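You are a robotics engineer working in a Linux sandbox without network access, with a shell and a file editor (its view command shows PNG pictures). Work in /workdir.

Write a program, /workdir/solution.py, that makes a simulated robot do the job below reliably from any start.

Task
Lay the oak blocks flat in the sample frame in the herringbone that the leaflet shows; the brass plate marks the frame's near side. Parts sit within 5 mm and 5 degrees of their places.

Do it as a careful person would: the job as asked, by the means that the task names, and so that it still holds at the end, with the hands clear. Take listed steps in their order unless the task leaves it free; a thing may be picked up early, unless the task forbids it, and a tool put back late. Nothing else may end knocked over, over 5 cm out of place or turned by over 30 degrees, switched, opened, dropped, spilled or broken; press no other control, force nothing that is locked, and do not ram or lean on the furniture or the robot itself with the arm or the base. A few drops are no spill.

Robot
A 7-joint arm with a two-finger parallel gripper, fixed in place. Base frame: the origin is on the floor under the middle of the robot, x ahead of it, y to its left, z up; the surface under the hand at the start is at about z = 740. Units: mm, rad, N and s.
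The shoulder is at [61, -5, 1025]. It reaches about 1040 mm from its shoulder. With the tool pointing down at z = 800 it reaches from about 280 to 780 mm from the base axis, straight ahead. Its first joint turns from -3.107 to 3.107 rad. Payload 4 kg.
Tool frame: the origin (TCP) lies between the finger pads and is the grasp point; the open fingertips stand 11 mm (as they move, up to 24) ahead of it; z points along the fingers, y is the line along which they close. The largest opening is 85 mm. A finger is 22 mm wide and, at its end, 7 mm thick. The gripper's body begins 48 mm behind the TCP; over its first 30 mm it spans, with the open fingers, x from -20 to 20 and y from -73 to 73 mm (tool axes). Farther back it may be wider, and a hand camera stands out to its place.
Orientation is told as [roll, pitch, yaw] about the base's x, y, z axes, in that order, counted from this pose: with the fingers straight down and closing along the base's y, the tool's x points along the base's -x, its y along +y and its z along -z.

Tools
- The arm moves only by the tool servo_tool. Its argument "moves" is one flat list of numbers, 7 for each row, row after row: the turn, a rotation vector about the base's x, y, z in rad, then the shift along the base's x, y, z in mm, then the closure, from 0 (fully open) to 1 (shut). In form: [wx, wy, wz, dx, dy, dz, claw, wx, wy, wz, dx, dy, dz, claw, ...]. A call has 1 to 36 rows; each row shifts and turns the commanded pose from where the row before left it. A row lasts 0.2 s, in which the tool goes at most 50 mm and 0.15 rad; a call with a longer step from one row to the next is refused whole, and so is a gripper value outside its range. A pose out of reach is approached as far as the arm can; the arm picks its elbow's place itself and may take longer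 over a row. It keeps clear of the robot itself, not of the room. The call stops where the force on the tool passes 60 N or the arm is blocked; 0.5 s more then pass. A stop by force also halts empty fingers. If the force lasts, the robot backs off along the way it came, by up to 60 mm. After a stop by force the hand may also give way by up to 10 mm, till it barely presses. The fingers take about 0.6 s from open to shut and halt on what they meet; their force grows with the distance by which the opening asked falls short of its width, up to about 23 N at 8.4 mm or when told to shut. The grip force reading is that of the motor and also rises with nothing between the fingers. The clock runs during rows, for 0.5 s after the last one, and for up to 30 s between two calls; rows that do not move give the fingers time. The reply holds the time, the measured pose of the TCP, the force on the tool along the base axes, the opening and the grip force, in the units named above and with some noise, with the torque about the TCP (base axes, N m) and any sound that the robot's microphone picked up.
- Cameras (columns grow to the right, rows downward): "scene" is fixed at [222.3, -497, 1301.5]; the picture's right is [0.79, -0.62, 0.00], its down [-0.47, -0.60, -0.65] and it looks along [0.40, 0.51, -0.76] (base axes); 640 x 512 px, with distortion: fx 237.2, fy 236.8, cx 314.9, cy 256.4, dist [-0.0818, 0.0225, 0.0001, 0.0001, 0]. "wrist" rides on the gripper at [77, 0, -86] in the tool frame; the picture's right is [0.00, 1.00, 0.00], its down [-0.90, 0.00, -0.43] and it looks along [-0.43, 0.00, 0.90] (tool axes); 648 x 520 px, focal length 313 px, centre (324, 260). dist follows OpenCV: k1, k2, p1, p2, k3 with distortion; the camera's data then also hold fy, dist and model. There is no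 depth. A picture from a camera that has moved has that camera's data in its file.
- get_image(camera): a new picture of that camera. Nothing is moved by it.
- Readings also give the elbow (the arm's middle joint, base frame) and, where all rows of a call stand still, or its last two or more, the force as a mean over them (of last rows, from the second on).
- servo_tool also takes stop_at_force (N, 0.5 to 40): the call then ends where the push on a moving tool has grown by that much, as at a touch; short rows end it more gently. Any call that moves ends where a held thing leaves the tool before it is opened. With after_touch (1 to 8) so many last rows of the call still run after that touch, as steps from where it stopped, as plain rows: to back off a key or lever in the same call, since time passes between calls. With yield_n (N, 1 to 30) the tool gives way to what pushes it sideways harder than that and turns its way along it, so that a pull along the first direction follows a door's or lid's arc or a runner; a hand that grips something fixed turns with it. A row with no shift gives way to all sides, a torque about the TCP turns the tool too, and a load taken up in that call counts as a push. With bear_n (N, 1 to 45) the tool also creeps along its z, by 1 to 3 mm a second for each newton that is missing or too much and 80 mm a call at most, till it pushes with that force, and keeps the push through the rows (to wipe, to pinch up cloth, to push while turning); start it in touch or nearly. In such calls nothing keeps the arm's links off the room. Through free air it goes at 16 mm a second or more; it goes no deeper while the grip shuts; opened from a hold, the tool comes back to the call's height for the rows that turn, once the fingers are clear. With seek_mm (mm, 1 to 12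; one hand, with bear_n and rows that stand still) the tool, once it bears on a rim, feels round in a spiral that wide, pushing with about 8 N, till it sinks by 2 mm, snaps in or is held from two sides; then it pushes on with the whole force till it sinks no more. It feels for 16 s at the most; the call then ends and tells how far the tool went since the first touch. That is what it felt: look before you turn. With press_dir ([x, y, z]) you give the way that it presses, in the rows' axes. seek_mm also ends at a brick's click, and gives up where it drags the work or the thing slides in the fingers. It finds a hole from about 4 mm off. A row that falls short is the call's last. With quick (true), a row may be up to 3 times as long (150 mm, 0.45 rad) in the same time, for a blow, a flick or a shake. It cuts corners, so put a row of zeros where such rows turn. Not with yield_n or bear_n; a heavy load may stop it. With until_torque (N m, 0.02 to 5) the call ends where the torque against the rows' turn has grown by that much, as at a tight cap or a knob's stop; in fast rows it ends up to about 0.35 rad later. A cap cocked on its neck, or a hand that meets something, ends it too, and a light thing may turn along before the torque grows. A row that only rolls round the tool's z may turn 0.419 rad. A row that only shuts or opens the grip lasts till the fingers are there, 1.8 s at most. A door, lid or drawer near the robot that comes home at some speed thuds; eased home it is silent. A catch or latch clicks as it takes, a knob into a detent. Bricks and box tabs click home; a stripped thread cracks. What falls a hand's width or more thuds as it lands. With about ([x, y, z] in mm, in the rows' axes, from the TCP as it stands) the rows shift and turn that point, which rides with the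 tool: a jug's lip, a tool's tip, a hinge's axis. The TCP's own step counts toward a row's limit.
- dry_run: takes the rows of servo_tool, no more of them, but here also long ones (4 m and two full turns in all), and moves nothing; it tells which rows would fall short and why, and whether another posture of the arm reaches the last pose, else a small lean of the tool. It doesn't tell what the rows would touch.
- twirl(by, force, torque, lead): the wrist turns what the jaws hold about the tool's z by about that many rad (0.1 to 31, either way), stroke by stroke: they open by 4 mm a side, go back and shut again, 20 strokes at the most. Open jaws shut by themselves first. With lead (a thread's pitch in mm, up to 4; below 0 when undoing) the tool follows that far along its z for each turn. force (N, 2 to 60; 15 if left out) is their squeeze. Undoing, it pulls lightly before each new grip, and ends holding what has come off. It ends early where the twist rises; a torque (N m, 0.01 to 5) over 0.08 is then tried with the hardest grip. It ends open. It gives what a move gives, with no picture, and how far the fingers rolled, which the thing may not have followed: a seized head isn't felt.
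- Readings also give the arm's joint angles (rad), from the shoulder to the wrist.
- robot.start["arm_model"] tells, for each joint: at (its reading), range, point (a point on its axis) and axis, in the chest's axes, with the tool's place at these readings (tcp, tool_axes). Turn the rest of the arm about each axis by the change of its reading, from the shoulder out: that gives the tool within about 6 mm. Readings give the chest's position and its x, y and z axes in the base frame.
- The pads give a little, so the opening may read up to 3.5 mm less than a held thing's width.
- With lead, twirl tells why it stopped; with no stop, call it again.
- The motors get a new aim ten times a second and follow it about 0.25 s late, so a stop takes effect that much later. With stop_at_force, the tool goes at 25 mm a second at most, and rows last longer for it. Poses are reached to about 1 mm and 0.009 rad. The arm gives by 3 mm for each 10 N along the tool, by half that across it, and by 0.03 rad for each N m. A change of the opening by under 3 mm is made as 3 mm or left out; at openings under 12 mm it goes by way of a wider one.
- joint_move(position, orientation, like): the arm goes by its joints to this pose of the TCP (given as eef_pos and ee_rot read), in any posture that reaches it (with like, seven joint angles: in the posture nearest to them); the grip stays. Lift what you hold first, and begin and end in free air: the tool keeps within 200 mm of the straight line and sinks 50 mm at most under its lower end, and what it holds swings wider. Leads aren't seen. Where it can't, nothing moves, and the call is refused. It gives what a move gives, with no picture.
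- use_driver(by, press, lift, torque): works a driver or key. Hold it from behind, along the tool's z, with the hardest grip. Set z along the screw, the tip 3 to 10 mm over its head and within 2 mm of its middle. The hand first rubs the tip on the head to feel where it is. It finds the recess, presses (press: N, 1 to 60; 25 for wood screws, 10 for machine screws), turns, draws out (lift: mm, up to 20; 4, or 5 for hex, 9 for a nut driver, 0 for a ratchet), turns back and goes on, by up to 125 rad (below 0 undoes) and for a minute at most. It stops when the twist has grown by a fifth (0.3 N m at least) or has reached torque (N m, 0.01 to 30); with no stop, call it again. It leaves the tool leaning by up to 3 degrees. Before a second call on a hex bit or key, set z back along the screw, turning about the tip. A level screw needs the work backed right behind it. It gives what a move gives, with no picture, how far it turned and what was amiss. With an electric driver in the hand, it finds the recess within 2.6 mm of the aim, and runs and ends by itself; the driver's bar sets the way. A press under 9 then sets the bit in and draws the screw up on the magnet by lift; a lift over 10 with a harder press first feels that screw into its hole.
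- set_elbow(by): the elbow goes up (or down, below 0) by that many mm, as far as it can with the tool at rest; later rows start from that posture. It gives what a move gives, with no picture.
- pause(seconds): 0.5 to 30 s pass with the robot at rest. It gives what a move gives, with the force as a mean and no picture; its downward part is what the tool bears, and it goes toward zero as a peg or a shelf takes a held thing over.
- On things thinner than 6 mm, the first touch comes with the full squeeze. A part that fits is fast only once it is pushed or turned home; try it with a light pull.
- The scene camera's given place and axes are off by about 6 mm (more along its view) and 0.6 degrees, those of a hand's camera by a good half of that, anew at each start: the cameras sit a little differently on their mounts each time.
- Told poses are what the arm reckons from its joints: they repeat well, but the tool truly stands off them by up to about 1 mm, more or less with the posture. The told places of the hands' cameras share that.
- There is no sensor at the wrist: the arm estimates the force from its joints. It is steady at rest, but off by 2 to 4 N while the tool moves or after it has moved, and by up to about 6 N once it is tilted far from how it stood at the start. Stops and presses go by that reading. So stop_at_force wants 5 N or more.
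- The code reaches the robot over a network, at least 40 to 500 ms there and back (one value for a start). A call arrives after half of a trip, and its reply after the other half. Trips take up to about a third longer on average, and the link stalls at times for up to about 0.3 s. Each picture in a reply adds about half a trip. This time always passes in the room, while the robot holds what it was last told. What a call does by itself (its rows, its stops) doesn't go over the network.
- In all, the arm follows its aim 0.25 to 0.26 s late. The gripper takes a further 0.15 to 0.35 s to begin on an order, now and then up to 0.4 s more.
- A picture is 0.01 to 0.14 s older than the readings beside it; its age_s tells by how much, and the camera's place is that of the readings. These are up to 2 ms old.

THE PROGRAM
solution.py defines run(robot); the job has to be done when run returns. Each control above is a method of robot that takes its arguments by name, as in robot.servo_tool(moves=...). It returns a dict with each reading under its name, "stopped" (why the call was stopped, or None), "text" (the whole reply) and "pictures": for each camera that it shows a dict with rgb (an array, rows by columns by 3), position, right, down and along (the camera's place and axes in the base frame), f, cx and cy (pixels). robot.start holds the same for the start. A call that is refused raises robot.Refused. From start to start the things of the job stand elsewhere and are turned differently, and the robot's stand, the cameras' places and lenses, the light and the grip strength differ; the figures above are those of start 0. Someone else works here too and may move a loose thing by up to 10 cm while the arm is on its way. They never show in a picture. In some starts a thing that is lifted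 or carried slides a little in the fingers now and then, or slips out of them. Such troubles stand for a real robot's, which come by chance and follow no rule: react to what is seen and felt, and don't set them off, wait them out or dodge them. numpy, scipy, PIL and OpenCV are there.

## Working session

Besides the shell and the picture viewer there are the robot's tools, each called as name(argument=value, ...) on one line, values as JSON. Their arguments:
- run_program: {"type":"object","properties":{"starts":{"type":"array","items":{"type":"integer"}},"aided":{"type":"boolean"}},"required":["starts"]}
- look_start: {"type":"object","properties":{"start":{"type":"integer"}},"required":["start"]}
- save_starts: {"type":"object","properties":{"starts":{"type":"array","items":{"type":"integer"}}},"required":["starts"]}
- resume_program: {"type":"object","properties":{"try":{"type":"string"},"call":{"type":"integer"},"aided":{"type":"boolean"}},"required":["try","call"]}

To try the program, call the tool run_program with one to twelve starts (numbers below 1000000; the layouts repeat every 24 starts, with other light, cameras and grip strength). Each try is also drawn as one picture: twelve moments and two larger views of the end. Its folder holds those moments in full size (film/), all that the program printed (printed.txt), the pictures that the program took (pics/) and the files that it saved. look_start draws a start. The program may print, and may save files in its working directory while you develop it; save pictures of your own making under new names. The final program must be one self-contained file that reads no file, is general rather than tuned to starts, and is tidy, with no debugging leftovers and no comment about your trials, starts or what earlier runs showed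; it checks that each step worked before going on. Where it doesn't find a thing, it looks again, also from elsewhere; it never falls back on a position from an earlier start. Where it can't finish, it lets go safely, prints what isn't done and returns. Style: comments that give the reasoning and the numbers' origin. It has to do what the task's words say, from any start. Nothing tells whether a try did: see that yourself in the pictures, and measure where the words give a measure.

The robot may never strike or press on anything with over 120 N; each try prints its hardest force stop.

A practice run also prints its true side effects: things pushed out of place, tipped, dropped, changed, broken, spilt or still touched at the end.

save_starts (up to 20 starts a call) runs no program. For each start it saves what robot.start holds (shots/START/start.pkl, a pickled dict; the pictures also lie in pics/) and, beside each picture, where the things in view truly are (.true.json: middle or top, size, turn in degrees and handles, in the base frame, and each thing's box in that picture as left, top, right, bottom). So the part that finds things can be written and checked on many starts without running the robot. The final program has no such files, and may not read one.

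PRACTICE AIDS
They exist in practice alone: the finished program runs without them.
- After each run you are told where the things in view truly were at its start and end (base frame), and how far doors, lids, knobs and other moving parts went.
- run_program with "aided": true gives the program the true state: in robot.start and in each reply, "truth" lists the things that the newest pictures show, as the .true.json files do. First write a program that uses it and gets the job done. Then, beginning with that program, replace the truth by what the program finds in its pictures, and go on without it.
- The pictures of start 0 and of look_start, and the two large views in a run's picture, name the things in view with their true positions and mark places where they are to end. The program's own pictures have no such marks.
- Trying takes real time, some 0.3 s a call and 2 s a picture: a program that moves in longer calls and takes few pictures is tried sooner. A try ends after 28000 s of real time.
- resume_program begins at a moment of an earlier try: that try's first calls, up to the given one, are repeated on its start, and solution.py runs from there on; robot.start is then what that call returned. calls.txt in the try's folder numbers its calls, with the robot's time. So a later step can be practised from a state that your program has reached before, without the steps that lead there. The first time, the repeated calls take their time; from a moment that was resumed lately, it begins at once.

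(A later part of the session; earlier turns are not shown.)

```bash
cd /workdir && cat parts/p4.py parts/p5.py
```

```text
# ------------------------------------------------------------------ the arm

SHOULDER = np.array([60.0, 0.0, 1025.0])
WRIST = 309.5       # from the TCP up to the wrist's centre, by the arm's model
STRETCH = 724.0     # shoulder to wrist: upper arm 421 and forearm 314, a little bent
FOLD = 280.0        # the same with the elbow nearly at its stop
TWIST = 2.7         # of the last joint's 3.1; the elbow's swing takes the rest
OPEN = 85.0


def tip_ahead(opening):
    """How far the fingertips stand ahead of the TCP; they swing on links."""
    return np.interp(opening, (0, 20, 39, 50, 60, 85), (24, 24, 22.6, 21, 19.1, 11))


def gripper_parts(opening):
    """Boxes round the fingertips, pads, links and palm, in the hand's axes."""
    tip, gap = -tip_ahead(opening), opening / 2
    fingers = [(11, (gap, gap + 7), (tip, tip + 14)),
               (11, (gap, gap + 13), (tip + 14, tip + 38)),
               (19, (gap - 1, gap + 32), (tip + 38, tip + 55)),
               (20, (min(gap - 1, 19), 73), (tip + 50, 78))]
    spans = [((-x, x), np.multiply(y, side), z) for x, y, z in fingers for side in (-1, 1)]
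    spans += [((-20, 20), (-45, 45), (48, 78)), ((-38, 38), (-42, 42), (70, 150))]
    return [Box(np.mean(span, 1), np.eye(3), np.ptp(span, axis=1), "hand") for span in spans]


def tip_corners(opening):
    return np.vstack([part.corners for part in gripper_parts(opening)[:2]])


@functools.lru_cache(maxsize=None)
def hand_points(opening):
    """Points all over the hand, and the berth that each should be given."""
    camera = Box([-70, 0, 125], np.eye(3), (72, 70, 96), "hand")
    wrist = Box([0, 0, 250], np.eye(3), (90, 90, 200), "hand")
    points = np.vstack([np.vstack([part.corners, part.world(edge_points(part.size, 12)[0])])
                        for part in gripper_parts(opening) + [camera, wrist]])
    return points, np.interp(points[:, 2], (-15, 70), (0, 10))


def bearing(point):
    return np.arctan2(*(point - SHOULDER)[1::-1])


def outward(point):
    """The axis about which a hand leans to point away from the shoulder."""
    return unit(np.cross(point - SHOULDER, UP))


def lean_and_twist(hand):
    """The hand's lean as a rotation vector, and about what its last joint reads."""
    lean = swing(UP, hand.axes[:, 2])
    upright = Pose(hand.centre, turn(-lean) @ hand.axes)
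    return lean, wrap(upright.yaw - bearing(hand.world(UP * WRIST)) + np.pi)


def hand_at(centre, lean, twist):
    wrist = centre + turn(lean) @ UP * WRIST
    return Pose(centre, turn(lean) @ turn(UP * (twist + bearing(wrist) - np.pi)))


def stretch(hand):
    return length(hand.world(UP * WRIST) - SHOULDER)


def reachable(hand):
    return FOLD < stretch(hand) < STRETCH and abs(lean_and_twist(hand)[1]) < TWIST


def within_reach(hand):
    """The hand, leaned about its fingertips no more than the arm needs."""
    hand, pivot = hand.shifted(0), hand.world(-UP * tip_ahead(CELL))
    for _ in range(200):
        if FOLD < stretch(hand) < STRETCH:
            break
        hand.move(0, outward(pivot) * (0.004 if stretch(hand) > FOLD else -0.004), pivot)
    return hand


def trajectory(stations, roll, step):
    """Poses through the stations, `step` mm and 0.14 rad apart at most.

    Blending the twist, from the last joint's reading `roll` on, turns the hand
    the way round that stays inside that joint's range.
    """
    poses = [stations[0]]
    lean, twist = lean_and_twist(stations[0])
    start = np.r_[stations[0].centre, lean, roll + wrap(twist - roll)]
    for station in stations[1:]:
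        end = np.hstack([station.centre, *lean_and_twist(station)])
        for count in itertools.count(int(length((end - start)[:3]) / step) + 1):
            leg = [hand_at(v[:3], v[3:6], v[6]) for v in np.linspace(start, end, count + 1)]
            if all(length(turn_of(b.axes @ a.axes.T)) < 0.14 for a, b in zip(leg, leg[1:])):
                break
        poses, start = poses + leg[1:], end
    return poses


class Arm:
    """Moves the hand and keeps its readings."""

    def __init__(self, robot):
        self.robot = robot
        self.opening = OPEN
        self.correction = self.slack = Pose(np.zeros(3), np.eye(3))
        self.read(robot.start)
        self.from_camera = Camera(self.picture("wrist")).told.inverse() @ self.reading

    def read(self, reply):
        self.reading = Pose(reply["eef_pos"], Rotation.from_euler("xyz", reply["ee_rot"]).as_matrix())
        self.width = reply["width"]
        self.roll = reply["joint angles"][6]
        self.reply = reply  #DEV

    @property
    def pose(self):
        return self.reading @ self.correction

    def picture(self, camera):
        self.count = getattr(self, 'count', 0) + 1  #DEV
        return self.robot.get_image(camera=camera)["pictures"][camera]

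    def look(self):
        """A picture of the hand camera, with the hand's pose and opening.

        The camera's told place and the TCP's differ by up to a millimetre. All
        is measured by the camera, so the readings are brought into line with it.
        """
        picture = self.picture("wrist")
        self.correction = self.reading.inverse() @ Camera(picture).told @ self.from_camera
        RECORD(self, picture)  #DEV
        return picture, self.pose, self.width

    def move(self, *stations, opening=None, step=45.0, touch=None):
        """Go through the stations; tells whether the hand got there unhindered.

        With `touch` it goes slowly and stops at a push of that many newtons.
        """
        self.opening = self.opening if opening is None else min(opening, OPEN)
        poses = trajectory([self.pose @ self.slack, *stations], self.roll, step)
        # Rows at rest let the arm catch up; after a long way that takes a second.
        poses += poses[-1:] * (5 if len(poses) > 8 and not touch else 1)
        rows = [[*turn_of(b.axes @ a.axes.T), *(b.centre - a.centre), 1 - self.opening / OPEN]
                for a, b in zip(poses, poses[1:])]
        guard = {"stop_at_force": touch} if touch else {}
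        for first in range(0, len(rows), 36):
            moves = np.round(rows[first:first + 36], 5).ravel().tolist()
            reply = self.robot.servo_tool(moves=moves, **guard)
            self.read(reply)
            LOG('      mv', reply['time'], len(rows), self.pose.centre, 'err', self.pose.centre - poses[-1].centre, 1000 * turn_of(self.pose.axes @ poses[-1].axes.T), 'F', reply['contact_force'], 'w', self.width, 'q7', self.roll, (reply['stopped'] or '')[:45])  #DEV
            if reply["stopped"]:
                break
        miss = self.pose.inverse() @ poses[-1]
        # A miss of a millimetre is mostly play in the joints, with the arm's
        # aim where it was sent. After a stop or a wider miss the aim is off too.
        share = 0 if reply["stopped"] or length(miss.centre) > 1.2 else 0.6
        self.slack = Pose(miss.centre * share, turn(turn_of(miss.axes) * share))
        return not reply["stopped"] and length(miss.centre) < 10


# ----------------------------------------------------------------- planning

SHALLOW = 6.5    # grip depth for laying: laid blocks stand 8 mm above the brass
DEEP = 15.0      # grip depth for just moving a block
HOVER = 40.0     # from this far back the camera sees past the fingers
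MOST_LEAN = 0.8  # beyond it the palm would meet the bench before the fingers

Grasp = namedtuple("Grasp", "cost hand width opening")


def skin(block):
    return block.world(np.vstack([SIGNS * block.half, edge_points(block.size, 8)[0]]))


def gap_to(points, things):
    """Each point's distance from the nearest of the things."""
    return np.min([thing.distance(points) for thing in things], 0)


def obstacles(bench, but):
    """All that stands on the bench, with the leaflet's prop behind its board."""
    things = bench.things(but)
    if bench.leaflet:
        things.append(bench.leaflet.part([0, 0, -60], (*LEAFLET_SIZE[:2], 120), "paper"))
    return things


def room(bench, hand, opening, but=None):
    """How near the hand comes to anything, beyond its berth."""
    points, berth = hand_points(round(opening))
    points = hand.world(points)
    gaps = np.minimum(gap_to(points, obstacles(bench, but)), points[:, 2] - bench.rig.bench)
    return (gaps - berth).min()


def backed(hand, distance=HOVER):
    return hand.shifted(hand.axes[:, 2] * distance)


def grip_depth(hand, block):
    """How far below the block's top the fingertips reach."""
    side = np.sign(hand.axes[:, 2] @ block.axes[:, 2])
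    return THICK / 2 - (side * block.local(hand.world(tip_corners(CELL)))[:, 2]).min()


def fit_for_laying(hand, block):
    return abs(hand.axes[:, 2] @ block.axes[:, 2]) > np.cos(0.25) and grip_depth(hand, block) < 10


def grasps(bench, block):
    """All ways to take the block across a narrow side, each with its cost."""
    leans = np.outer((1, -1), (0.05, 0.1, 0.15, 0.25, 0.35, 0.45, 0.55, 0.65, 0.75))
    for k, side in itertools.product(range(3), (1, -1)):
        along, upright = sorted({0, 1, 2} - {k}, key=lambda j: abs(block.axes[2, j]))
        if block.size[k] > CELL or abs(block.axes[2, k]) > np.sin(MOST_LEAN):
            continue
        y, z = side * block.axes[:, k], block.axes[:, upright] * np.sign(block.axes[2, upright])
        top = Pose(block.centre + z * block.half[upright], np.column_stack([np.cross(y, z), y, z]))
        spare = max(block.half[along] - 11, 0)
        for lean, share in itertools.product([0, *leans.ravel()], (0, -0.4, 0.4, -1, 1)):
            # A hand that leans more holds too little of the top edge; it grips
            # deep instead, and the block is set down again somewhere handier.
            direct = abs(lean) < 0.2 and abs(share * spare) < 25 and upright == 2
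            depth = (SHALLOW + 5 * abs(lean) if direct else DEEP) - 11 * abs(np.sin(lean))
            hand = backed(top @ Pose([share * spare, 0, -depth], turn([0, lean, 0])),
                          tip_ahead(block.size[k]))
            # Boards stand round the bench, so the camera should face inward.
            outside = max(0, -bench.inside(hand.world([-106, 0, 77])))
            cost = (150 * (not direct) + 150 * abs(lean) + 4 * abs(share * spare)
                    + 0.3 * outside + 5 * abs(lean_and_twist(hand)[1]))
            for play, risk in ((16, 0), (7, 30)):
                yield Grasp(cost + risk, hand, block.size[k], block.size[k] + play)


def best_grasp(bench, block, failed, like=None):
    """The cheapest grasp with room, unlike the failed ones and near `like`."""
    def cost(grasp):
        repeats = sum(length(grasp.hand.world(SIGNS * 30) - hand.world(SIGNS * 30)).max() < 10
                      for hand in failed)
        change = length(turn_of(grasp.hand.axes @ like.axes.T)) if like else 0
        return grasp.cost + 150 * repeats + 20 * change

    for grasp in sorted(grasps(bench, block), key=cost):
        hand = grasp.hand
        if cost(grasp) > 500:
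            break
        if (hand.tilt < MOST_LEAN and reachable(hand)
                and room(bench, hand, grasp.opening, block) > 0.8
                and room(bench, hand, grasp.width, block) > 0.3):
            return grasp
    return None


def route(bench, start, goal, roll, held=None):
    """Stations from one pose to another: up, across clear of everything, down.

    A held block travels low, and over the laid work no farther than it must.
    """
    cargo = start.local(skin(held)) if held else np.zeros((0, 3))
    tops = [thing.corners[:, 2].max() for thing in bench.things(held) if thing.shade != "paper"]
    level = max(*tops, bench.rig.bench + FLOOR + THICK) + (9 if held else 30)
    lowest = np.vstack([cargo, hand_points(round(CELL))[0]])

    def raised(hand):
        return within_reach(hand.shifted(UP * max(0, level - hand.world(lowest)[:, 2].min())))

    def cost(stations):
        total, poses = 0.0, trajectory(stations, roll, 25)
        for before, hand in zip(poses, poses[1:]):
            over = held is not None and bench.frame.distance(hand.centre - UP * 60) < 30
            total += length(hand.centre - before.centre) * (4 if over else 1)
            total += 100 * max(0, 5 - room(bench, hand, CELL, held)) + 20 * max(0, FOLD - stretch(hand))
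            if held:
                total += 100 * max(0, 4 - gap_to(hand.world(cargo), obstacles(bench, held)).min())
        return total

    first, last = raised(start), raised(goal)
    ways = [[first, last]]
    poses = trajectory(ways[0], roll, 25)
    middle = poses[len(poses) // 2]
    for size, angle in itertools.product((80, 180), np.arange(8) * np.pi / 4):
        centre = middle.centre + turn(UP * angle) @ (size, 0, 0)
        if bench.inside(centre) > 30:
            ways.append([first, raised(hand_at(centre, *lean_and_twist(middle))), last])
    return min(ways, key=cost) + [goal]


def viewpoint(bench, spot, twist, distance):
    """A hand pose, as upright as may be, that has the spot amid the picture."""
    for lean in sorted(np.arange(-0.4, 1.0, 0.05), key=abs):
        tilt = outward(spot) * lean
        hand = hand_at(spot + turn(tilt) @ UP * distance, tilt, twist)
        hand = hand.shifted(hand.axes[:, 0] * 20)
        if reachable(hand) and room(bench, hand, OPEN) > 25:
            return hand
    return None


def parking(bench, hand, block):
    """A hand pose that sets the held block down flat on a free, handy spot.

    One that is held on edge is tipped as far as the hand can lean. That is
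    well past its balance at 27 degrees, so it lies down when it is let go.
    """
    grip, options = hand.inverse() @ block, []
    for side, yaw in itertools.product((1, -1), np.arange(-3, 5) * np.pi / 4):
        normal = side * grip.axes[:, 2]
        if normal[2] > -0.3:
            tip = swing(normal, UP)
            axes = turn(UP * (hand.yaw + yaw)) @ turn(unit(tip) * min(length(tip), MOST_LEAN))
            options.append((40 * abs(yaw), axes))
    spots = grid(np.arange(0, 800, 20), np.arange(-700, 701, 20), [bench.rig.bench + THICK / 2])
    spots = spots[(np.abs(length((spots - SHOULDER)[:, :2]) - 515) < 175)
                  & np.array([bench.inside(spot) > 30 for spot in spots])]
    things = obstacles(bench, block)
    spots = spots[gap_to(spots, things) > 35]
    choices = sorted(itertools.product(options, spots),
                     key=lambda choice: choice[0][0] + length(choice[1] - block.centre))
    for free, ((_, axes), spot) in itertools.product((35, 15), choices):
        placed = block.at(Pose(spot, axes @ grip.axes))
        placed.centre[2] += bench.rig.bench - placed.corners[:, 2].min()
        goal = placed @ grip.inverse()
        if (reachable(goal) and gap_to(skin(placed), things).min() > free
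                and room(bench, goal, CELL + 10, block) > 0):
            return goal
    return None


def fingertip(bench, point, block):
    """A pose of the shut hand that touches the point and nothing else."""
    for lean, twist in itertools.product(sorted(np.arange(-0.3, MOST_LEAN, 0.05), key=abs),
                                         (np.pi / 2, -np.pi / 2, 0, 0.8, -0.8)):
        tilt = outward(point) * lean
        hand = hand_at(point + turn(tilt) @ UP * tip_ahead(0), tilt, twist)
        # The tips' end is 22 x 14 mm; a leaning hand touches with its low edge.
        tips = hand.world(tip_corners(0))
        hand = hand.shifted(point - tips[tips[:, 2] < tips[:, 2].min() + 0.3].mean(0))
        if (reachable(hand) and reachable(hand.shifted(UP * 15))
                and room(bench, hand.shifted(UP * 2), 0, block) > 0.5):
            return hand
    return None


def way_out(bench, block):
    """A shift that slides a block that cannot be gripped to where it can."""
    things, points = obstacles(bench, block), skin(block) + UP * 4
    tightest = min(gap_to(points, things).min(), 4) - 1
    ways, free = [turn(UP * angle)[:, 0] for angle in block.yaw + np.arange(24) * np.pi / 12], []
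    for distance in range(15, 226, 15):
        ways = [way for way in ways if gap_to(points + way * distance, things).min() > tightest
                and bench.inside(block.centre + way * distance) > min(bench.inside(block.centre), 20)]
        for shift in (way * distance for way in ways):
            moved = block.at(block.shifted(shift))
            # Some 25 mm inside the upright hand's reach, as a slid block lags.
            far = max(0, length((moved.centre - SHOULDER)[:2]) - (STRETCH - 25))
            free.append((far - 0.1 * distance, shift))
            if not far and gap_to(skin(moved) + UP * 15, things).min() > 12:
                return shift
    return min(free, key=lambda pair: pair[0])[1] if free else None


def way_in(bench, slot, block, margin):
    """Where a block should pass its neighbours' tops, pass the rim, and lie.

    The neighbours stand 9 mm above the rim. Between the two heights the block
    can keep well away from them, even over the rim, and then move in to at
    least `margin` from the walls, easing a neighbour aside if need be.
    """
    frame, pose = bench.frame, slot_pose(slot)
    middle, half = pose.centre[:2], np.abs(pose.axes @ block.half)[:2]
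    low, high = np.full(2, -10.0), np.full(2, 10.0)
    for other in bench.laid.values():
        corners = frame.local(other.corners)[:, :2] - middle
        ahead, behind = corners.min(0) - half, -half - corners.max(0)
        k = np.maximum(ahead, behind).argmax()
        if ahead[k] > behind[k]:
            high[k] = min(high[k], ahead[k])
        else:
            low[k] = max(low[k], -behind[k])
    entry = np.clip((low + high) / 2, np.subtract(slot.offset, 2.5), np.add(slot.offset, 2.5))
    first, last = half - WELL - middle, WELL - half - middle
    closing = np.minimum(high, last) - np.maximum(low, first) < 7
    margin = np.where(closing, margin, 2.5)
    passage = np.clip(slot.offset, first + margin, last - margin)
    LOG('   seat', np.maximum(low, first), np.minimum(high, last), 'entry', entry, 'passage', passage)  #DEV
    return [frame @ pose.shifted([*offset, 0]) for offset in (entry, passage, slot.offset)]
```

```bash
cd /workdir && cat parts/p6.py; cat dev.py
```

```text
# ------------------------------------------------------------------ the job

TOUCH = 7.0     # the arm's force estimate wanders by up to 4 N while it moves


class Mishap(Exception):
    """A step's check has failed; the next step is chosen from what is seen."""


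class Job:
    def __init__(self, robot):
        self.arm, self.bench = Arm(robot), Bench()
        self.held = None        # the block in the fingers
        self.grip = None        # its pose in the hand's axes
        self.failed = []        # hand poses at which gripping has failed
        self.tries = Counter()  # how often each remedy has been used
        JOB[:] = [self]  #DEV

    # -- moving

    def move(self, *stations, **manner):
        """As the arm's move, keeping track of a held block."""
        arrived = self.arm.move(*stations, **manner)
        if self.held:
            self.held.put(self.arm.pose @ self.grip)
            if self.arm.width < self.held.size[np.abs(self.grip.axes[1]).argmax()] - 5:
                self.lose(self.held, "has slipped out of the fingers")
        return arrived

    def travel(self, goal, opening=None):
        stations = [goal]
        if self.bench.frame:
            stations = route(self.bench, self.arm.pose, goal, self.arm.roll, self.held)
        if not self.move(*stations, opening=0 if self.held else opening,
                         step=30 if self.held else 45):
            raise Mishap("the hand was held up on its way")

    def feel_to(self, goal):
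        """Go down gently till there or a touch; gives the depth that was left."""
        self.move(goal, step=3, touch=TOUCH)
        return goal.local(self.arm.pose.centre)[2]

    def withdraw(self):
        """Let go, by 3 mm a side so as to stir nothing, and back away."""
        self.held = None
        if self.arm.opening == 0 and self.arm.width > 10:
            self.move(opening=self.arm.width + 6)
        self.move(within_reach(backed(self.arm.pose, 15)), step=8)
        self.move(within_reach(backed(self.arm.pose, HOVER - 15)), opening=70)

    def lose(self, block, how):
        self.bench.forget(block)
        self.withdraw()
        raise Mishap(f"a {name_of(block.kind)} {how}")

    # -- looking

    def look(self):
        return View(self.bench.rig, *self.arm.look())

    def check(self, block, reach=5):
        """Measure the block from where the hand is."""
        view = self.look()
        if not self.bench.measure(block, [view], reach):
            self.lose(block, "does not show where it should be")
        self.bench.review([view])
        return view

    def inspect(self, spot, distance=130):
        """Views of one spot from three sides."""
        views = []
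        for twist in np.copysign(1.9, self.arm.roll) * np.array([1, 0, -1]):
            hand = viewpoint(self.bench, spot, twist, distance)
            if hand:
                self.travel(hand, OPEN)
                views.append(self.look())
        return views

    def survey(self):
        """Views that span the bench; each new survey takes them from elsewhere."""
        bench, side = self.bench, -np.copysign(1, self.arm.roll)
        ahead = (540, 450, 600)[self.tries["survey"] % 3]
        self.tries["survey"] += 1
        sights, scenes = [], []
        for way, out in ((side, 1), (side, 0.4), (side, 0), (-side, 0), (-side, 0.4), (-side, 1)):
            axes = turn(UP * way * np.pi / 2) @ turn([0, -0.3 * out, 0])
            self.travel(Pose([ahead, way * out * 200, bench.rig.bench + 340], axes), OPEN)
            sights.append(self.arm.look())
            # From one end of its sweep or the other the arm leaves the leaflet in sight.
            if out == 1 and not bench.leaflet:
                scenes.append(Camera(self.arm.picture("scene")))
        bench.rig.balance([picture for picture, _, _ in sights])
        views = [View(bench.rig, *sight) for sight in sights]
        if scenes:
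            bench.leaflet = find_leaflet(scenes, views, bench.rig.bench, bench.rng)
        return views

    def find_frame(self):
        """Find the frame afresh, from above and then from near; gives the views."""
        bench, views = self.bench, self.survey()
        frame = find_frame(views, [bench.leaflet] if bench.leaflet else [], bench.rig.bench, bench.rng)
        if not frame:
            raise Mishap("the frame is not in sight")
        if bench.frame:
            bench.move_frame(frame)
        bench.frame = frame
        bench.stake_out()
        views += self.inspect(frame.centre, 115)
        calibrate(bench.rig, views, frame, [])
        return views

    def set_up(self):
        """Find everything, and tie the camera to the fingertips by a touch."""
        bench, views = self.bench, self.find_frame()
        bench.discover(views, tumbled=False)
        bench.stake_out()
        spot = np.r_[bench.frame.centre[:2],
                     height_under(bench.frame.centre, bench.things(), bench.rig.bench)]
        rise = self.touch(spot, None)
        bench.rig.bench += rise
        for thing in [bench.frame, *bench.blocks]:
            thing.centre[2] += rise
        calibrate(bench.rig, views, bench.frame, [b for b in bench.blocks if bench.is_flat(b)])
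        LOG('setup', bench.rig.bench, bench.rig.mount.centre, bench.frame.centre, np.degrees(bench.frame.yaw), bench.leaflet and bench.leaflet.centre, bench.missing)  #DEV
        self.withdraw()

    def search(self):
        """Look for missing blocks where they were lost, or else everywhere."""
        bench = self.bench
        LOG('search', bench.missing, bench.last_seen)  #DEV
        views = self.inspect(bench.last_seen.pop()) if bench.last_seen else self.find_frame()
        bench.review(views)
        bench.discover(views, tumbled=True)
        if len(views) > 3:
            bench.discover(views, tumbled=False)

    def confirm(self):
        """Measure all that lies in the frame once more, from three sides."""
        bench, laid = self.bench, self.bench.laid
        LOG('confirm')  #DEV
        views = self.inspect(bench.frame.centre)
        if not bench.measure_frame(views):
            views = self.find_frame()[-3:]
        for block in laid.values():
            if not bench.measure(block, views, 2):
                bench.forget(block)
        for slot, block in laid.items(): LOG('  end', bench.frame.local(block.centre) - slot_pose(slot).centre)  #DEV
        return bench.laid == laid

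    # -- handling

    def touch(self, point, block):
        """Set the shut fingers on the point; gives how much higher it was felt."""
        hand = fingertip(self.bench, point, block)
        if not hand:
            raise Mishap("there is no room for the fingertips")
        self.travel(hand.shifted(UP * 15), 0)
        if self.move(hand.shifted(-UP * 15), step=1.5, touch=TOUCH):
            raise Mishap("the fingertips have met nothing")
        return self.arm.pose.centre[2] - hand.centre[2]

    def slide(self, block, shift):
        """Press on a block's top, draw it along and press it down where it gets to."""
        LOG('slide', name_of(block.kind), block.centre, shift)  #DEV
        top = np.r_[block.centre[:2], height_under(block.centre, [block], 0.0)]
        if abs(self.touch(top, block)) < 6:
            # The arm gives 3 mm for 10 N, so 2 mm deeper presses with some 6 N.
            pressed = self.arm.pose.shifted(-UP * 2)
            self.move(pressed, within_reach(pressed.shifted(shift)), step=5)
            if not self.bench.is_flat(block):
                self.move(self.arm.pose.shifted(-UP * THICK), step=2, touch=2 * TOUCH)
            block.centre += shift
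        self.withdraw()
        views = self.inspect(block.centre)
        if not views or not self.bench.measure(block, views, 8):
            self.bench.forget(block)
            self.bench.discover(views, tumbled=True)

    def take(self, block, grasp):
        LOG('take', name_of(block.kind), block.centre, 'cost', round(grasp.cost), 'tilt', round(grasp.hand.tilt, 2))  #DEV
        bench, missing = self.bench, self.bench.missing
        self.travel(within_reach(backed(grasp.hand)), grasp.width + 25)
        view = self.check(block)
        if block.size[0] < CELL and block.tilt < MOST_LEAN:
            turn_to_grain(view, block)
        grasp = best_grasp(bench, block, self.failed, like=grasp.hand)
        if not grasp or bench.missing != missing:
            raise Mishap("things lie otherwise than before")
        if length(turn_of(grasp.hand.axes @ self.arm.pose.axes.T)) > 0.3:
            self.travel(within_reach(backed(grasp.hand)))
        self.move(within_reach(backed(grasp.hand, 22)), opening=grasp.opening, step=10)
        self.failed.append(grasp.hand)
        if self.feel_to(grasp.hand) > 2.5:
            self.lose(block, "could not be got between the fingers")
        self.move(opening=0)
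        # Still lying at a known height, the block is measured best just now.
        if abs(self.arm.width - grasp.width) > 4 or not bench.measure(block, [self.look()], 3):
            self.lose(block, "is not in the fingers as meant")
        self.failed.pop()
        self.held, self.grip = block, self.arm.pose.inverse() @ block
        LOG('   grip', self.grip.centre, np.degrees(self.grip.tilt).round(1), np.degrees(wrap(self.grip.yaw, np.pi / 2)).round(1))  #DEV

    def measure_held(self, view):
        """The pads hold it sideways; it can only sink or nod between them."""
        block, hand = self.held, self.arm.pose
        block.put(hand @ self.grip)
        wide = block.at(block)
        fit([view], [block], [], (0.2, 0.2, 1.5, 0.005, 0.03, 0.005), (3, 3, 2, 1.2, 1.2), hand.axes)
        support = edge_support([view], [block], [])
        # Over a neighbour of its own shade a third of its edges may not show.
        if support < 0.55:
            fit([view], [wide], [], (4, 0.5, 3, 0.02, 0.15, 0.02), (8, 5, 5, 3, 2, 1.2), hand.axes)
            LOG('   WIDE', support, hand.local(wide.centre), wide.tilt, edge_support([view], [wide], []))  #DEV
            if edge_support([view], [wide], []) < 0.75:
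                return False
            block.put(wide)
        self.grip = hand.inverse() @ block
        LOG('   held', self.grip.centre, np.degrees(self.grip.tilt).round(1), np.degrees(wrap(self.grip.yaw, np.pi / 2)).round(1), round(support, 2))  #DEV
        return True

    def lay(self, slot):
        LOG('lay', slot)  #DEV
        bench, block = self.bench, self.held

        def holding(place, height, flip):
            return within_reach((place @ flip).shifted(UP * height) @ self.grip.inverse())

        def effort(flip):
            hand = holding(bench.frame @ slot_pose(slot), THICK, flip)
            twist = lean_and_twist(hand)[1]
            return (abs(twist - self.arm.roll) + 100 * max(0, abs(twist) - TWIST + 0.1)
                    + 10 * max(0, -room(bench, hand, CELL, block)))

        upright = np.sign(self.grip.axes[2, 2])
        flip = min((Pose(np.zeros(3), np.diag([end, end * upright, upright])) for end in (1, -1)),
                   key=effort)
        self.travel(holding(bench.frame @ slot_pose(slot), THICK + 9, flip))
        self.tries["lay"] += 1
        view, laid = self.look(), bench.laid
        if not bench.measure_frame([view]):
            self.find_frame()
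            raise Mishap("the frame does not show where it was")
        if not self.measure_held(view):
            raise Mishap("the block does not show clearly in the fingers")
        bench.review([view], but=block)
        if bench.laid != laid:
            raise Mishap("a laid block is out of place")
        entry, passage, final = way_in(bench, slot, block, 0.9 + 0.4 * self.tries["lay"])
        # Where a finger stands over a neighbour, it stops 1 mm short of it. By
        # then the block is two thirds in, and it slides down the rest.
        tips = holding(final, 0, flip).world(np.vstack([tip_corners(CELL), tip_corners(CELL + 6)]))
        short = (height_under(tips, bench.things(block), bench.rig.bench) - tips[:, 2]).max() + 1
        rim = FRAME_SIZE[2] - FLOOR
        stages = [(entry, rim + 3), (passage, rim + 2), (passage, max(short, 0.6))]
        if slot.step == PATTERN[0].step:
            stages[-1:] = (passage, max(short, 2)), (final, max(short, 0.6))
        # Each stage starts from the measured pose, and so mends the last one's error.
        self.move(holding(entry, THICK + 3, flip), step=4)
        for place, height in stages:
            if self.feel_to(holding(place, height, flip)) > 2:
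                self.move(holding(place, THICK + 9, flip), step=5)
                raise Mishap("the block has met something on its way in")
        self.withdraw()
        block.put(place @ flip)
        bench.level(block)
        self.check(block, 2)
        LOG('   laid', bench.frame.local(block.centre) - slot_pose(slot).centre, np.degrees(wrap(block.yaw - bench.frame.yaw, np.pi / 2)).round(1))  #DEV

    def park(self):
        """Set the held block down on the bench, to take it again better."""
        block = self.held
        hand = parking(self.bench, self.arm.pose, block)
        LOG('park', hand and hand.centre)  #DEV
        if not hand:
            raise Mishap("there is no free spot on the bench")
        goal = hand @ self.grip
        self.travel(within_reach(hand.shifted(UP * 25)))
        self.measure_held(self.look())
        self.feel_to(within_reach(goal @ self.grip.inverse()))
        self.withdraw()
        self.check(block)

    # -- deciding

    def fetch(self, blocks):
        """Take the handiest of the blocks, or slide one to where it can be taken."""
        choices = [(best_grasp(self.bench, block, self.failed), block) for block in blocks]
        choices = [(grasp, block) for grasp, block in choices if grasp]
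        if choices:
            grasp, block = min(choices, key=lambda choice: choice[0].cost
                               + 0.1 * length(choice[1].centre - self.bench.frame.centre))
            self.tries["lay"] = 0
            self.take(block, grasp)
            return
        block = min(blocks, key=lambda block: length(block.centre - SHOULDER))
        shift = way_out(self.bench, block)
        if shift is None:
            self.lose(block, "can be neither gripped nor slid")
        self.slide(block, shift)

    def step(self):
        """Do what is most needed now; tells whether all that can be done is done."""
        bench = self.bench
        laid = bench.laid
        loose = [block for block in bench.blocks if block not in laid.values()]
        empty = [slot for slot in PATTERN if slot not in laid
                 and any(block.kind == kind_of(slot) for block in loose)]
        strays = [block for block in loose if block is not self.held
                  and (np.abs(bench.frame.local(skin(block))[:, :2]) < WELL + 8).all(1).any()]
        if self.held:
            if (empty and self.held.kind == kind_of(empty[0]) and self.tries["lay"] < 3
                    and fit_for_laying(self.arm.pose, self.held) and not strays and not bench.last_seen):
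                self.lay(empty[0])
            else:
                self.park()
        elif bench.missing and (bench.last_seen or self.tries["survey"] < 6):
            self.search()
        elif strays:
            self.fetch([max(strays, key=lambda block: block.centre[2])])
        elif empty:
            self.fetch([block for block in loose if block.kind == kind_of(empty[0])])
        else:
            return self.confirm()
        return False

    def work(self):
        ready = False
        # Two steps lay a block; the rest of the 120 are for putting things right.
        for _ in range(120):
            try:
                if not ready:
                    self.set_up()
                    ready = True
                elif self.step():
                    return
            except (Mishap, self.arm.robot.Refused) as mishap:
                print(f"Looking again: {mishap}.")
                LOG('MISHAP', mishap)  #DEV
                if not ready and self.tries["survey"] >= 3:
                    return

    def finish(self):
        """End with empty fingers, well above the bench, and tell what is left."""
        try:
            if self.held:
                self.park()
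        except (Mishap, self.arm.robot.Refused):
            if self.held:
                self.arm.move(within_reach(self.arm.pose.shifted(-UP * 150)), step=3, touch=TOUCH)
                self.withdraw()
        rise = self.bench.rig.bench + 200 - self.arm.pose.centre[2]
        self.arm.move(within_reach(self.arm.pose.shifted(UP * max(rise, 0))))
        laid = self.bench.laid if self.bench.frame else {}
        for slot in PATTERN:
            if slot not in laid:
                print(f"Not done: the {name_of(kind_of(slot))} of step {slot.step} "
                      f"at column {slot.column + 1}, row {slot.row + 1}.")
        print(f"{len(laid)} of {len(PATTERN)} blocks lie in their places.")


def run(robot):
    globals()['print'] = lambda *a, **k: __import__('builtins').print(*a, **k) if k or 'lie in' in a[0] else None  #DEV
    job = Job(robot)
    try:
        job.work()
    finally:
        job.finish()
import json,pickle,glob,numpy as np,cv2
from PIL import Image
from mont import mont
def load(f):
    d=json.load(open(f[:-4]+'.json'))
    d={k:(np.array(v) if isinstance(v,list) else v) for k,v in d.items()}
    d['rgb']=np.array(Image.open(f).convert('RGB'));return d
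def start(s): return pickle.load(open(f'shots/{s}/start.pkl','rb'))
def truth(s):
    th={}
    for c in('scene','wrist'):
        for t in json.load(open(f'shots/{s%24}/pics/000_{c}.true.json'))['things']: th[(t['name'],tuple(t['centre']))]=t
    return list(th.values())
def proj(d,P):
    q=(np.asarray(P,float)-d['position'])@np.array([d['right'],d['down'],d['along']]).T
    x=q[...,:2]/q[...,2:]
    if 'dist' in d:
        r=(x**2).sum(-1,keepdims=True);x=x*(1+d['dist'][0]*r+d['dist'][1]*r*r)
    return x*[d['f'],d.get('fy',d['f'])]+[d['cx'],d['cy']]
def rect(d,o,ex,ey,xs,ys):
    X,Y=np.meshgrid(xs,ys);uv=proj(d,np.array(o)+X[...,None]*ex+Y[...,None]*ey).astype('f')
    return cv2.remap(d['rgb'],uv[...,0],uv[...,1],cv2.INTER_CUBIC)
import types,sys,time
np.set_printoptions(precision=2,suppress=True,linewidth=200)
def build():
    src=''.join(open(f).read() for f in sorted(glob.glob('parts/p*.py')))
    open('sol_dev.py','w').write(src)
    import importlib,sol_dev;return sol_dev
def hand_of(S,r): return S.Pose(r['eef_pos'],S.Rotation.from_euler('xyz',r['ee_rot']).as_matrix())
def tbox(S,t):
    if 'frame' in t['name']: return S.Box([*t['centre'][:2],754.5],S.turn(S.UP*np.radians(t['yaw'])),S.FRAME_SIZE,'frame')
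    n=t['name'].split();return S.Box(t['centre'],S.turn(S.UP*np.radians(t['yaw'])),S.block_size({'square':1,'short':2,'long':3}[n[0]]),n[1])
def draw(S,v,boxes,others=None,k=1,mask=True):
    im=(255*(v.rgb/255).clip(0,1)**.8).astype('u1')
    if mask:
        c,_=cv2.findContours(v.clear.astype('u1'),cv2.RETR_LIST,cv2.CHAIN_APPROX_SIMPLE);cv2.drawContours(im,c,-1,(0,0,255),1)
    im=cv2.resize(im,None,fx=k,fy=k,interpolation=cv2.INTER_CUBIC)
    for b in boxes:
        _,px,_,_=S.visible_edges(v,b,boxes if others is None else others)
        for p in px: cv2.circle(im,tuple(((p+.5)*k-.5).round().astype(int).tolist()),1,(0,255,0),-1)
    return im
import os
def build():
    os.system('cat parts/p1.py parts/p2.py parts/p3.py parts/p3b.py parts/p4.py parts/p5.py parts/p6.py > sol_dev.py')
    import sol_dev;sol_dev.LOG=print;return sol_dev
class Run:
    def __init__(s,S,name):
        s.dir=sorted(glob.glob(f'runs/{name}*'))[-1];s.S=S
        s.D=pickle.load(open(s.dir+'/data.pkl','rb'));s.F=sorted(glob.glob(s.dir+'/pics/*_wrist.png'),key=lambda f:int(os.path.basename(f).split('_')[0]))[2:]
    def bench(s,i):
        S=s.S;d=s.D[i];W=S.Bench();B=lambda p:p and S.Box(*p)
        W.frame=B(d['frame']);W.leaflet=B(d['leaflet']);W.blocks=[B(p) for p in d['blocks']];W.outline=d['outline']
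        W.rig.mount=S.Pose(*d['mount'][:2]);W.rig.gains=d['gains'];W.rig.bench=d['bench'];return W
    def view(s,i,W):
        d=s.D[i];p=dict(d['pic']);p['rgb']=np.array(Image.open(s.F[i]).convert('RGB'))
        return s.S.View(W.rig,p,s.S.Pose(*d['hand'][:2]),d['width'])
    def show(s,idx,after=0,out='pics/a.png',cols=2,scale=1):
        ims=[]
        for i in idx:
            W=s.bench(min(i+after,len(s.D)-1));ims.append(draw(s.S,s.view(i,W),W.blocks+[W.frame,s.S.brass_plate(W.frame)],W.blocks,mask=False)[:440])
        mont(ims,out,cols,scale=scale)
def zoom(S,v,b,others,reach=2,k=4,pad=25):
    P,px,n,w=S.visible_edges(v,b,others);e=S.find_edges(v,b,others,reach)
    c=v.project(b.corners);x0,y0=np.maximum(c.min(0)-pad,0).astype(int);x1,y1=(c.max(0)+pad).astype(int)
    im=(255*(v.rgb/255).clip(0,1)**.7).astype('u1')[y0:y1,x0:x1];im=cv2.resize(im,None,fx=k,fy=k,interpolation=cv2.INTER_CUBIC)
    T=lambda p:tuple(((p-(x0,y0)+.5)*k-.5).round().astype(int).tolist())
    for p,q,m,ww,w0 in zip(px,n,e.misses,e.weights,w):
        cv2.circle(im,T(p),1,(0,255,0),-1)
        if ww>.2*w0: cv2.circle(im,T(p+q*m),2,(255,0,0),1)
    return im
```

```bash
cd /workdir && ls runs | tail -20; grep -v '  mv' runs/014_start14/log.txt | head -70
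```

```text
006_start14
007_start1
007_start16
007_start19
007_start2
008_start14
009_start1
009_start16
009_start19
010_start14
011_start2
012_start2
013_start0
013_start2
014_start1
014_start14
014_start16
014_start23
014_start4
014_start5
      look 0 cpu 0
      look 1 cpu 0
      look 2 cpu 0
      look 3 cpu 0
      look 4 cpu 0
      look 5 cpu 0
leaflet [785.94 100.65   0.09] 1.3891576283333928
      look 6 cpu 3
      look 7 cpu 3
      look 8 cpu 3
  lead smoked [639.73  54.88 760.  ] 3 [5114.55 4051.32 4908.77]
   measure short smoked block [663.13  40.78 750.  ] -64.6 0.0 [0.88 0.01 0.68]
  lead smoked [638.36 203.61 760.  ] 3 [2487.74 6857.12 -627.23]
   measure square smoked block [643.34 208.27 750.  ] -63.3 0.0 [0.85 0.   0.92]
  lead pale [559.44 -43.87 760.  ] 3 [2574.49 4120.95 4036.51]
   measure short pale block [563.67 -74.29 750.  ] -121.1 0.0 [0.9  0.01 0.9 ]
  lead smoked [262.71 224.88 760.  ] 3 [-1254.94 -1148.64   559.54]
   measure long smoked block [159.06 235.74 750.  ] 164.8 0.0 [0.57 0.29 0.07]
  lead pale [ 531.41 -132.41  760.  ] 3 [3165.65 5046.84]
   measure square pale block [ 532.57 -124.97  748.46] 58.8 4.2 [1.   0.   0.99]
  lead smoked [ 450.05 -211.12  760.  ] 3 [12243.18  6044.09  5531.17]
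   measure short smoked block [ 449.33 -214.59  750.  ] -34.7 0.0 [0.89 0.   1.  ]
  lead smoked [ 565.62 -262.68  760.  ] 3 [ 6756.12 -2591.98]
   measure square smoked block [ 566.48 -266.67  750.  ] 108.9 0.0 [0.88 0.   0.96]
  lead smoked [668.23  15.97 760.  ] 3 [3518.65]
   measure long smoked block [672.68  10.31 750.  ] 111.9 0.0 [0.83 0.   0.57]
  lead pale [ 695.75 -194.25  760.  ] 3 [7090.]
   measure long pale block [ 697.45 -218.89  750.  ] -91.8 0.0 [0.64 0.   0.51]
  lead pale [ 696.7  -170.06  760.  ] 3 [6879.58]
   measure long pale block [ 697.41 -218.88  750.  ] 88.2 0.0 [0.66 0.   0.57]
  lead pale [604.99 364.97 760.  ] 3 [14928.09]
   measure long pale block [607.75 372.61 750.  ] -119.1 0.0 [0.86 0.   0.86]
  lead smoked [248.53 143.97 760.  ] 3 [-709.54]
   measure long smoked block [245.03 142.09 750.  ] -90.3 0.0 [0.42 0.04 0.47]
  lead smoked [248.02  77.79 760.  ] 3 [-1946.78]
   measure long smoked block [244.72 105.51 750.  ] 90.2 0.0 [0.35 0.06 0.53]
  lead smoked [386.17 397.67 760.  ] 3 [11882.04]
   measure long smoked block [385.19 407.07 750.  ] -162.8 0.0 [0.76 0.   1.  ]
  lead smoked [ 230.63 -143.5   760.  ] 3 [10785.44]
   measure long smoked block [ 232.7 -170.5  750. ] -90.0 0.0 [0.87 0.5  0.17]
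  lead pale [233.67 271.53 760.  ] 2 [2439.92]
   measure long pale block [232.36 244.67 750.  ] -89.9 0.0 [0.62 0.29 0.23]
  lead smoked [250.39  52.92 760.  ] 3 [-1201.47]
   measure long smoked block [245.2  113.11 750.  ] -89.4 0.0 [0.38 0.05 0.49]
  lead smoked [ 470.71 -485.3   760.  ] 3 [12362.21]
   measure long smoked block [ 459.57 -467.29  748.54] 178.4 4.0 [0.8  0.12 0.37]
  lead pale [225.07 215.96 760.  ] 3 [3360.32]
   measure long pale block [232.42 233.15 750.3 ] 92.8 4.5 [0.64 0.26 0.24]
  lead smoked [170.75 265.57 760.  ] 3 [-696.56]
   measure long smoked block [107.02 236.26 750.  ] -0.3 0.0 [0.43 0.33 0.21]
  lead pale [809.6  417.77 760.  ] 1 [5647.22]
   measure long pale block [814.36 427.55 750.  ] 108.1 0.0 [0.88 0.   0.99]
  lead pale [679.02 499.8  760.  ] 2 [-668.56]
   measure long pale block [662.74 473.44 751.95] -119.2 7.5 [0.43 0.   0.37]
  lead smoked [583.13 521.85 760.  ] 2 [3180.94]
   measure long smoked block [598.56 546.87 750.  ] 49.0 0.0 [0.52 0.   0.62]
  lead pale [225.23 180.48 760.  ] 3 [3294.96]
   measure long pale block [232.82 232.75 750.85] 92.8 4.5 [0.64 0.26 0.25]
  lead smoked [131.   238.69 760.  ] 2 [-1199.41]
   measure long smoked block [115.65 233.45 748.54] -1.7 8.0 [0.38 0.15 0.25]
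  lead pale [103.52 330.18 760.  ] 2 [-1494.52]
   measure long pale block [ 68.59 254.01 750.  ] -114.0 0.0 [0.52 0.12 0.15]
  lead pale [ 82.79 247.73 760.  ] 2 [435.75]
   measure long pale block [117.24 229.44 750.  ] -180.0 0.0 [0.49 0.33 0.3 ]
  lead smoked [116.43 223.69 760.  ] 2 [-644.24]
   measure long smoked block [ 66.85 236.71 750.  ] -0.5 0.0 [0.41 0.2  0.19]
  lead smoked [ 343.26 -502.76  760.  ] 2 [4986.71]
   measure long smoked block [ 335.08 -504.34  750.  ] -109.6 0.0 [0.97 0.48 0.4 ]
  lead smoked [ 460.21 -462.65  760.  ] 3 [12367.78]
   measure long smoked block [ 459.57 -467.28  748.54] -1.6 4.0 [0.8  0.12 0.37]
```

```bash
cd /workdir && grep -v '  mv' runs/014_start4/log.txt | grep -v 'look \|seat\|frame \[\| held\| grip' | sed -n '1,150p' | cut -c1-170
```

```text
leaflet [912.05  52.47  -0.09] 1.3445591613157026
  lead smoked [677.76 279.94 760.  ] 3 [7631.61 5293.91 5389.17]
   measure short smoked block [686.   301.21 750.  ] -121.0 0.0 [0.79 0.   0.91]
  lead pale [819.34 185.98 760.  ] 3 [-1080.72  1800.41  6048.28]
   measure square pale block [822.56 185.54 750.  ] 132.0 0.0 [0.81 0.   0.92]
  lead smoked [503.68 191.47 760.  ] 3 [11443.52  5724.26 16463.23]
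   measure long smoked block [499.29 204.07 750.  ] 73.9 0.0 [0.88 0.   0.84]
  lead smoked [598.2  -92.27 760.  ] 3 [ 9661.39  6003.09 13557.5 ]
   measure long smoked block [557.99 -94.87 750.  ] 173.2 0.0 [0.95 0.   0.93]
  lead pale [ 718.19 -122.8   760.  ] 3 [5707.4  4287.16]
   measure long pale block [ 736.47 -190.25  750.  ] 108.9 0.0 [0.74 0.   0.65]
  lead pale [ 594.2  -165.01  760.  ] 3 [11120.22  8775.73]
   measure long pale block [ 579.56 -186.23  752.08] 148.8 6.0 [0.98 0.   0.88]
  lead smoked [ 399.51 -203.79  760.  ] 3 [12060.43  6349.67]
   measure short smoked block [ 397.95 -207.04  750.  ] -18.7 0.0 [0.92 0.   0.95]
  lead smoked [ 630.91 -311.73  760.  ] 3 [6726.26]
   measure square smoked block [ 632.62 -316.87  750.  ] -101.0 0.0 [0.83 0.   1.  ]
  lead smoked [ 816.38 -170.34  760.  ] 3 [6234.72]
   measure square smoked block [ 821.74 -172.03  750.  ] 11.6 0.0 [0.87 0.   0.98]
  lead pale [301.62 287.56 760.  ] 2 [-1477.34  -231.1 ]
   measure short pale block [282.13 237.23 750.  ] 89.7 0.0 [0.48 0.21 0.28]
  lead pale [696.   398.16 760.  ] 3 [11246.79  9258.9 ]
   measure long pale block [698.33 402.26 750.  ] 178.7 0.0 [0.77 0.   0.92]
  lead pale [454.05 448.03 760.  ] 3 [10588.09]
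   measure short pale block [455.69 450.19 748.3 ] -61.5 4.5 [0.96 0.04 0.57]
  lead pale [260.67 204.04 760.  ] 3 [34.75]
   measure short pale block [282.14 237.22 750.  ] -90.3 0.0 [0.53 0.26 0.25]
  lead pale [262.33 156.81 760.  ] 3 [-762.61]
   measure short pale block [282.13 237.24 750.  ] 89.7 0.0 [0.48 0.21 0.28]
  lead pale [109.26 324.33 760.  ] 2 [-1883.27]
   measure short pale block [ 87.97 268.62 750.  ] -89.5 0.0 [0.4  0.23 0.22]
  lead pale [ 93.85 240.26 760.  ] 2 [-1150.22]
   measure short pale block [108.21 235.7  750.  ] -179.5 0.0 [0.4  0.19 0.23]
  lead pale [ 497.17 -653.99  760.  ] 2 [2707.29]
   measure short pale block [ 476.32 -682.75  750.  ] -0.1 0.0 [0.69 0.54 0.11]
  lead pale [ 87.31 218.92 760.  ] 2 [-1203.48]
   measure short pale block [108.2 235.7 750. ] 0.5 0.0 [0.39 0.19 0.23]
  lead pale [ 483.09 -750.67  760.  ] 1 [569.96]
   measure short pale block [ 481.9  -703.37  750.  ] -93.6 0.0 [0.65 0.49 0.06]
  lead pale [ 474.24 -648.92  760.  ] 2 [2628.25]
   measure short pale block [ 469.18 -682.75  750.  ] -180.0 0.0 [0.68 0.51 0.11]
  lead pale [ 613.29 -648.74  760.  ] 2 [1242.75]
   measure short pale block [ 600.74 -653.93  750.  ] 179.7 0.0 [0.51 0.28 0.54]
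  lead pale [ 497.27 -948.37  760.  ] 1 [-264.68]
   measure short pale block [ 500.73 -965.93  750.  ] -92.4 0.0 [0.53 0.27 0.  ]
setup 739.208622020665 [-0.6   2.14 -6.17] [675.55  96.29 753.71] -88.80633938024259 [962.99  64.53 871.6 ] Counter({('pale', (79.0, 39.0, 20.0)): 1})
search Counter({('pale', (79.0, 39.0, 20.0)): 1}) []
  lead pale [469.07 409.85 759.21] 3 [8963.82]
   measure short pale block [455.64 434.37 764.01] -51.8 23.9 [0.9  0.07 0.71]
take short smoked block [686.14 301.24 749.21] cost 3 tilt 0.0
   measure short smoked block [686.18 300.83 749.21] -121.5 0.0 [0.97 0.   1.  ]
   measure short smoked block [686.82 300.61 749.21] -121.4 0.0 [0.95 0.   0.96]
lay Slot(step=2, shade='smoked', column=0, row=2, columns=1, rows=2, offset=(-1.0, 1.0))
   measure short smoked block [714.31 197.57 767.21] -178.8 0.0 [0.99 0.   1.  ]
   laid [-0.68  1.06 -0.  ] 0.0
take square smoked block [ 632.52 -317.15  749.21] cost 9 tilt 0.0
   measure square smoked block [ 632.96 -316.89  749.21] -101.5 0.0 [0.96 0.   0.99]
   measure square smoked block [ 633.27 -316.94  749.21] -11.5 0.0 [1.   0.   0.89]
lay Slot(step=2, shade='smoked', column=1, row=3, columns=1, rows=1, offset=(-1.6, 1.0))
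   measure square smoked block [735.1  158.44 767.21] 1.6 0.0 [1. 0. 1.]
   laid [-1.7   0.82 -0.  ] 0.5
take long pale block [ 579.56 -186.23  751.29] cost 1 tilt 0.11
   measure long pale block [ 579.5  -185.52  749.21] 150.0 0.0 [0.98 0.   0.99]
   measure long pale block [ 579.46 -186.22  749.21] 150.3 0.0 [0.96 0.   1.  ]
lay Slot(step=2, shade='pale', column=2, row=3, columns=3, rows=1, offset=(-1.8, 1.0))
   measure long pale block [736.52  79.57 767.21] 91.3 0.0 [1. 0. 1.]
   laid [-1.86  0.73 -0.  ] 0.0
take long smoked block [557.94 -95.18 749.21] cost 0 tilt 0.0
   measure long smoked block [558.09 -94.44 749.21] 173.7 0.0 [0.98 0.   0.98]
   measure long smoked block [558.3  -94.62 749.21] 173.9 0.0 [0.96 0.   0.94]
lay Slot(step=2, shade='smoked', column=5, row=1, columns=1, rows=3, offset=(1.0, 1.0))
   measure long smoked block [697.95  -3.33 767.21] -178.6 0.0 [0.99 0.   1.  ]
   laid [ 0.49  0.33 -0.  ] 0.1
take long smoked block [499.43 204.29 749.21] cost 5 tilt 0.0
   measure long smoked block [499.58 204.12 749.21] 73.5 0.0 [0.98 0.   0.99]
   measure long smoked block [500.42 204.25 749.21] 73.8 0.0 [0.97 0.   0.98]
lay Slot(step=3, shade='smoked', column=4, row=0, columns=1, rows=3, offset=(0.5, 0.4))
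   measure long smoked block [656.5   36.7  767.21] 1.0 0.0 [0.98 0.   0.93]
   laid [-0.43 -0.33 -0.  ] -0.3
take long pale block [ 736.56 -190.73  749.21] cost 8 tilt 0.0
   measure long pale block [ 736.52 -190.31  749.21] 108.8 0.0 [0.64 0.   0.6 ]
   forget long pale block [ 736.56 -190.73  749.21]
MISHAP a long pale block does not show where it should be
search Counter({('pale', (119.0, 39.0, 20.0)): 1}) [array([ 736.56, -190.73,  759.21])]
  lead pale [ 729.39 -168.23  759.21] 3 [7992.18]
   measure long pale block [ 723.43 -152.07  749.21] 108.9 0.0 [0.65 0.   0.58]
search Counter({('pale', (119.0, 39.0, 20.0)): 1}) []
  lead pale [ 727.93 -167.05  759.21] 3 [9266.13]
   measure long pale block [ 720.62 -162.02  778.93] 117.2 36.2 [0.82 0.   0.51]
  lead pale [279.44  93.43 759.21] 3 [2474.13]
   measure long pale block [275.72 100.4  790.01] -1.1 48.3 [0.29 0.14 0.59]
  lead pale [283.25 209.18 759.21] 3 [2179.81]
   measure long pale block [329.37 192.46 794.29] 3.7 53.7 [0.47 0.19 0.14]
  lead pale [280.74 190.32 759.21] 3 [2101.15]
   measure long pale block [327.05 154.12 792.02] -179.1 54.3 [0.47 0.28 0.14]
  lead pale [ 727.93 -167.05  759.21] 3 [8179.89]
   measure long pale block [ 736.66 -190.6   749.21] -71.1 0.0 [0.71 0.   0.6 ]
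take long pale block [ 736.66 -190.6   749.21] cost 8 tilt 0.0
   measure long pale block [ 736.32 -189.99  749.21] -71.1 0.0 [0.65 0.   0.6 ]
   forget long pale block [ 736.66 -190.6   749.21]
MISHAP a long pale block does not show where it should be
search Counter({('pale', (119.0, 39.0, 20.0)): 1}) [array([ 736.66, -190.6 ,  759.21])]
  lead pale [ 729.32 -168.27  759.21] 3 [8072.76]
   measure long pale block [ 723.42 -151.96  749.21] -71.2 0.0 [0.65 0.   0.57]
search Counter({('pale', (119.0, 39.0, 20.0)): 1}) []
  lead pale [ 726.54 -166.89  759.21] 3 [9068.38]
   measure long pale block [ 716.21 -161.35  780.2 ] 121.2 35.6 [0.82 0.   0.52]
  lead pale [300.31 290.8  759.21] 2 [1281.31]
   measure long pale block [311.84 230.9  797.04] 128.8 61.0 [0.44 0.14 0.49]
  lead pale [ 722.68 -149.42  759.21] 3 [9101.35]
   measure long pale block [ 716.12 -161.32  780.37] 121.2 35.6 [0.82 0.   0.52]
  lead pale [261.3  199.67 759.21] 3 [1670.36]
   measure long pale block [267.51 156.08 791.86] -6.1 51.0 [0.49 0.32 0.21]
  lead pale [261.08 168.73 759.21] 3 [1779.75]
   measure long pale block [265.57 124.   791.47] 179.2 49.8 [0.46 0.4  0.29]
  lead pale [ 726.54 -166.89  759.21] 3 [7699.73]
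   measure long pale block [ 736.77 -190.44  749.21] 108.9 0.0 [0.69 0.   0.61]
take long pale block [ 736.77 -190.44  749.21] cost 8 tilt 0.0
   measure long pale block [ 736.67 -190.31  749.21] 108.8 0.0 [0.65 0.   0.6 ]
   forget long pale block [ 736.77 -190.44  749.21]
MISHAP a long pale block does not show where it should be
search Counter({('pale', (119.0, 39.0, 20.0)): 1}) [array([ 736.77, -190.44,  759.21])]
  lead pale [ 729.28 -167.95  759.21] 3 [7986.56]
   measure long pale block [ 723.46 -151.96  749.21] 108.7 0.0 [0.65 0.   0.58]
search Counter({('pale', (119.0, 39.0, 20.0)): 1}) []
  lead pale [279.93 147.93 759.21] 3 [1085.25]
   measure long pale block [311.51 155.65 797.94] -171.7 70.2 [0.33 0.18 0.38]
  lead pale [278.6  107.67 759.21] 3 [2204.57]
   measure long pale block [310.92 140.79 798.43] -169.4 71.0 [0.44 0.33 0.45]
  lead pale [ 725.39 -166.88  759.21] 3 [8831.86]
   measure long pale block [ 709.36 -161.44  778.88] -54.6 36.2 [0.78 0.   0.53]
  lead pale [257.97 120.62 759.21] 3 [2861.11]
   measure long pale block [242.42 132.03 795.09] 176.4 60.0 [0.43 0.19 0.5 ]
  lead pale [279.93 147.93 759.21] 3 [-2461.69]
   measure long pale block [282.42 203.27 750.31] 87.9 5.5 [0.39 0.12 0.22]
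  lead pale [278.6  107.67 759.21] 3 [774.68]
   measure long pale block [274.87 191.85 749.08] -91.9 5.1 [0.6  0.26 0.17]
  lead pale [ 725.39 -166.88  759.21] 3 [7347.18]
   measure long pale block [ 736.67 -190.64  749.21] -71.2 0.0 [0.67 0.   0.65]
take long pale block [ 736.67 -190.64  749.21] cost 8 tilt 0.0
   measure long pale block [ 736.54 -189.83  749.21] -71.3 0.0 [0.65 0.   0.6 ]
   forget long pale block [ 736.67 -190.64  749.21]
MISHAP a long pale block does not show where it should be
search Counter({('pale', (119.0, 39.0, 20.0)): 1}) [array([ 736.67, -190.64,  759.21])]
  lead pale [ 729.31 -168.08  759.21] 3 [8004.35]
   measure long pale block [ 723.58 -151.93  749.21] 108.7 0.0 [0.65 0.   0.58]
search Counter({('pale', (119.0, 39.0, 20.0)): 1}) []
  lead pale [ 728.   -167.24  759.21] 3 [9334.16]
   measure long pale block [ 720.74 -162.09  779.05] 117.1 35.9 [0.84 0.   0.53]
  lead pale [283.2  213.19 759.21] 3 [1554.42]
```

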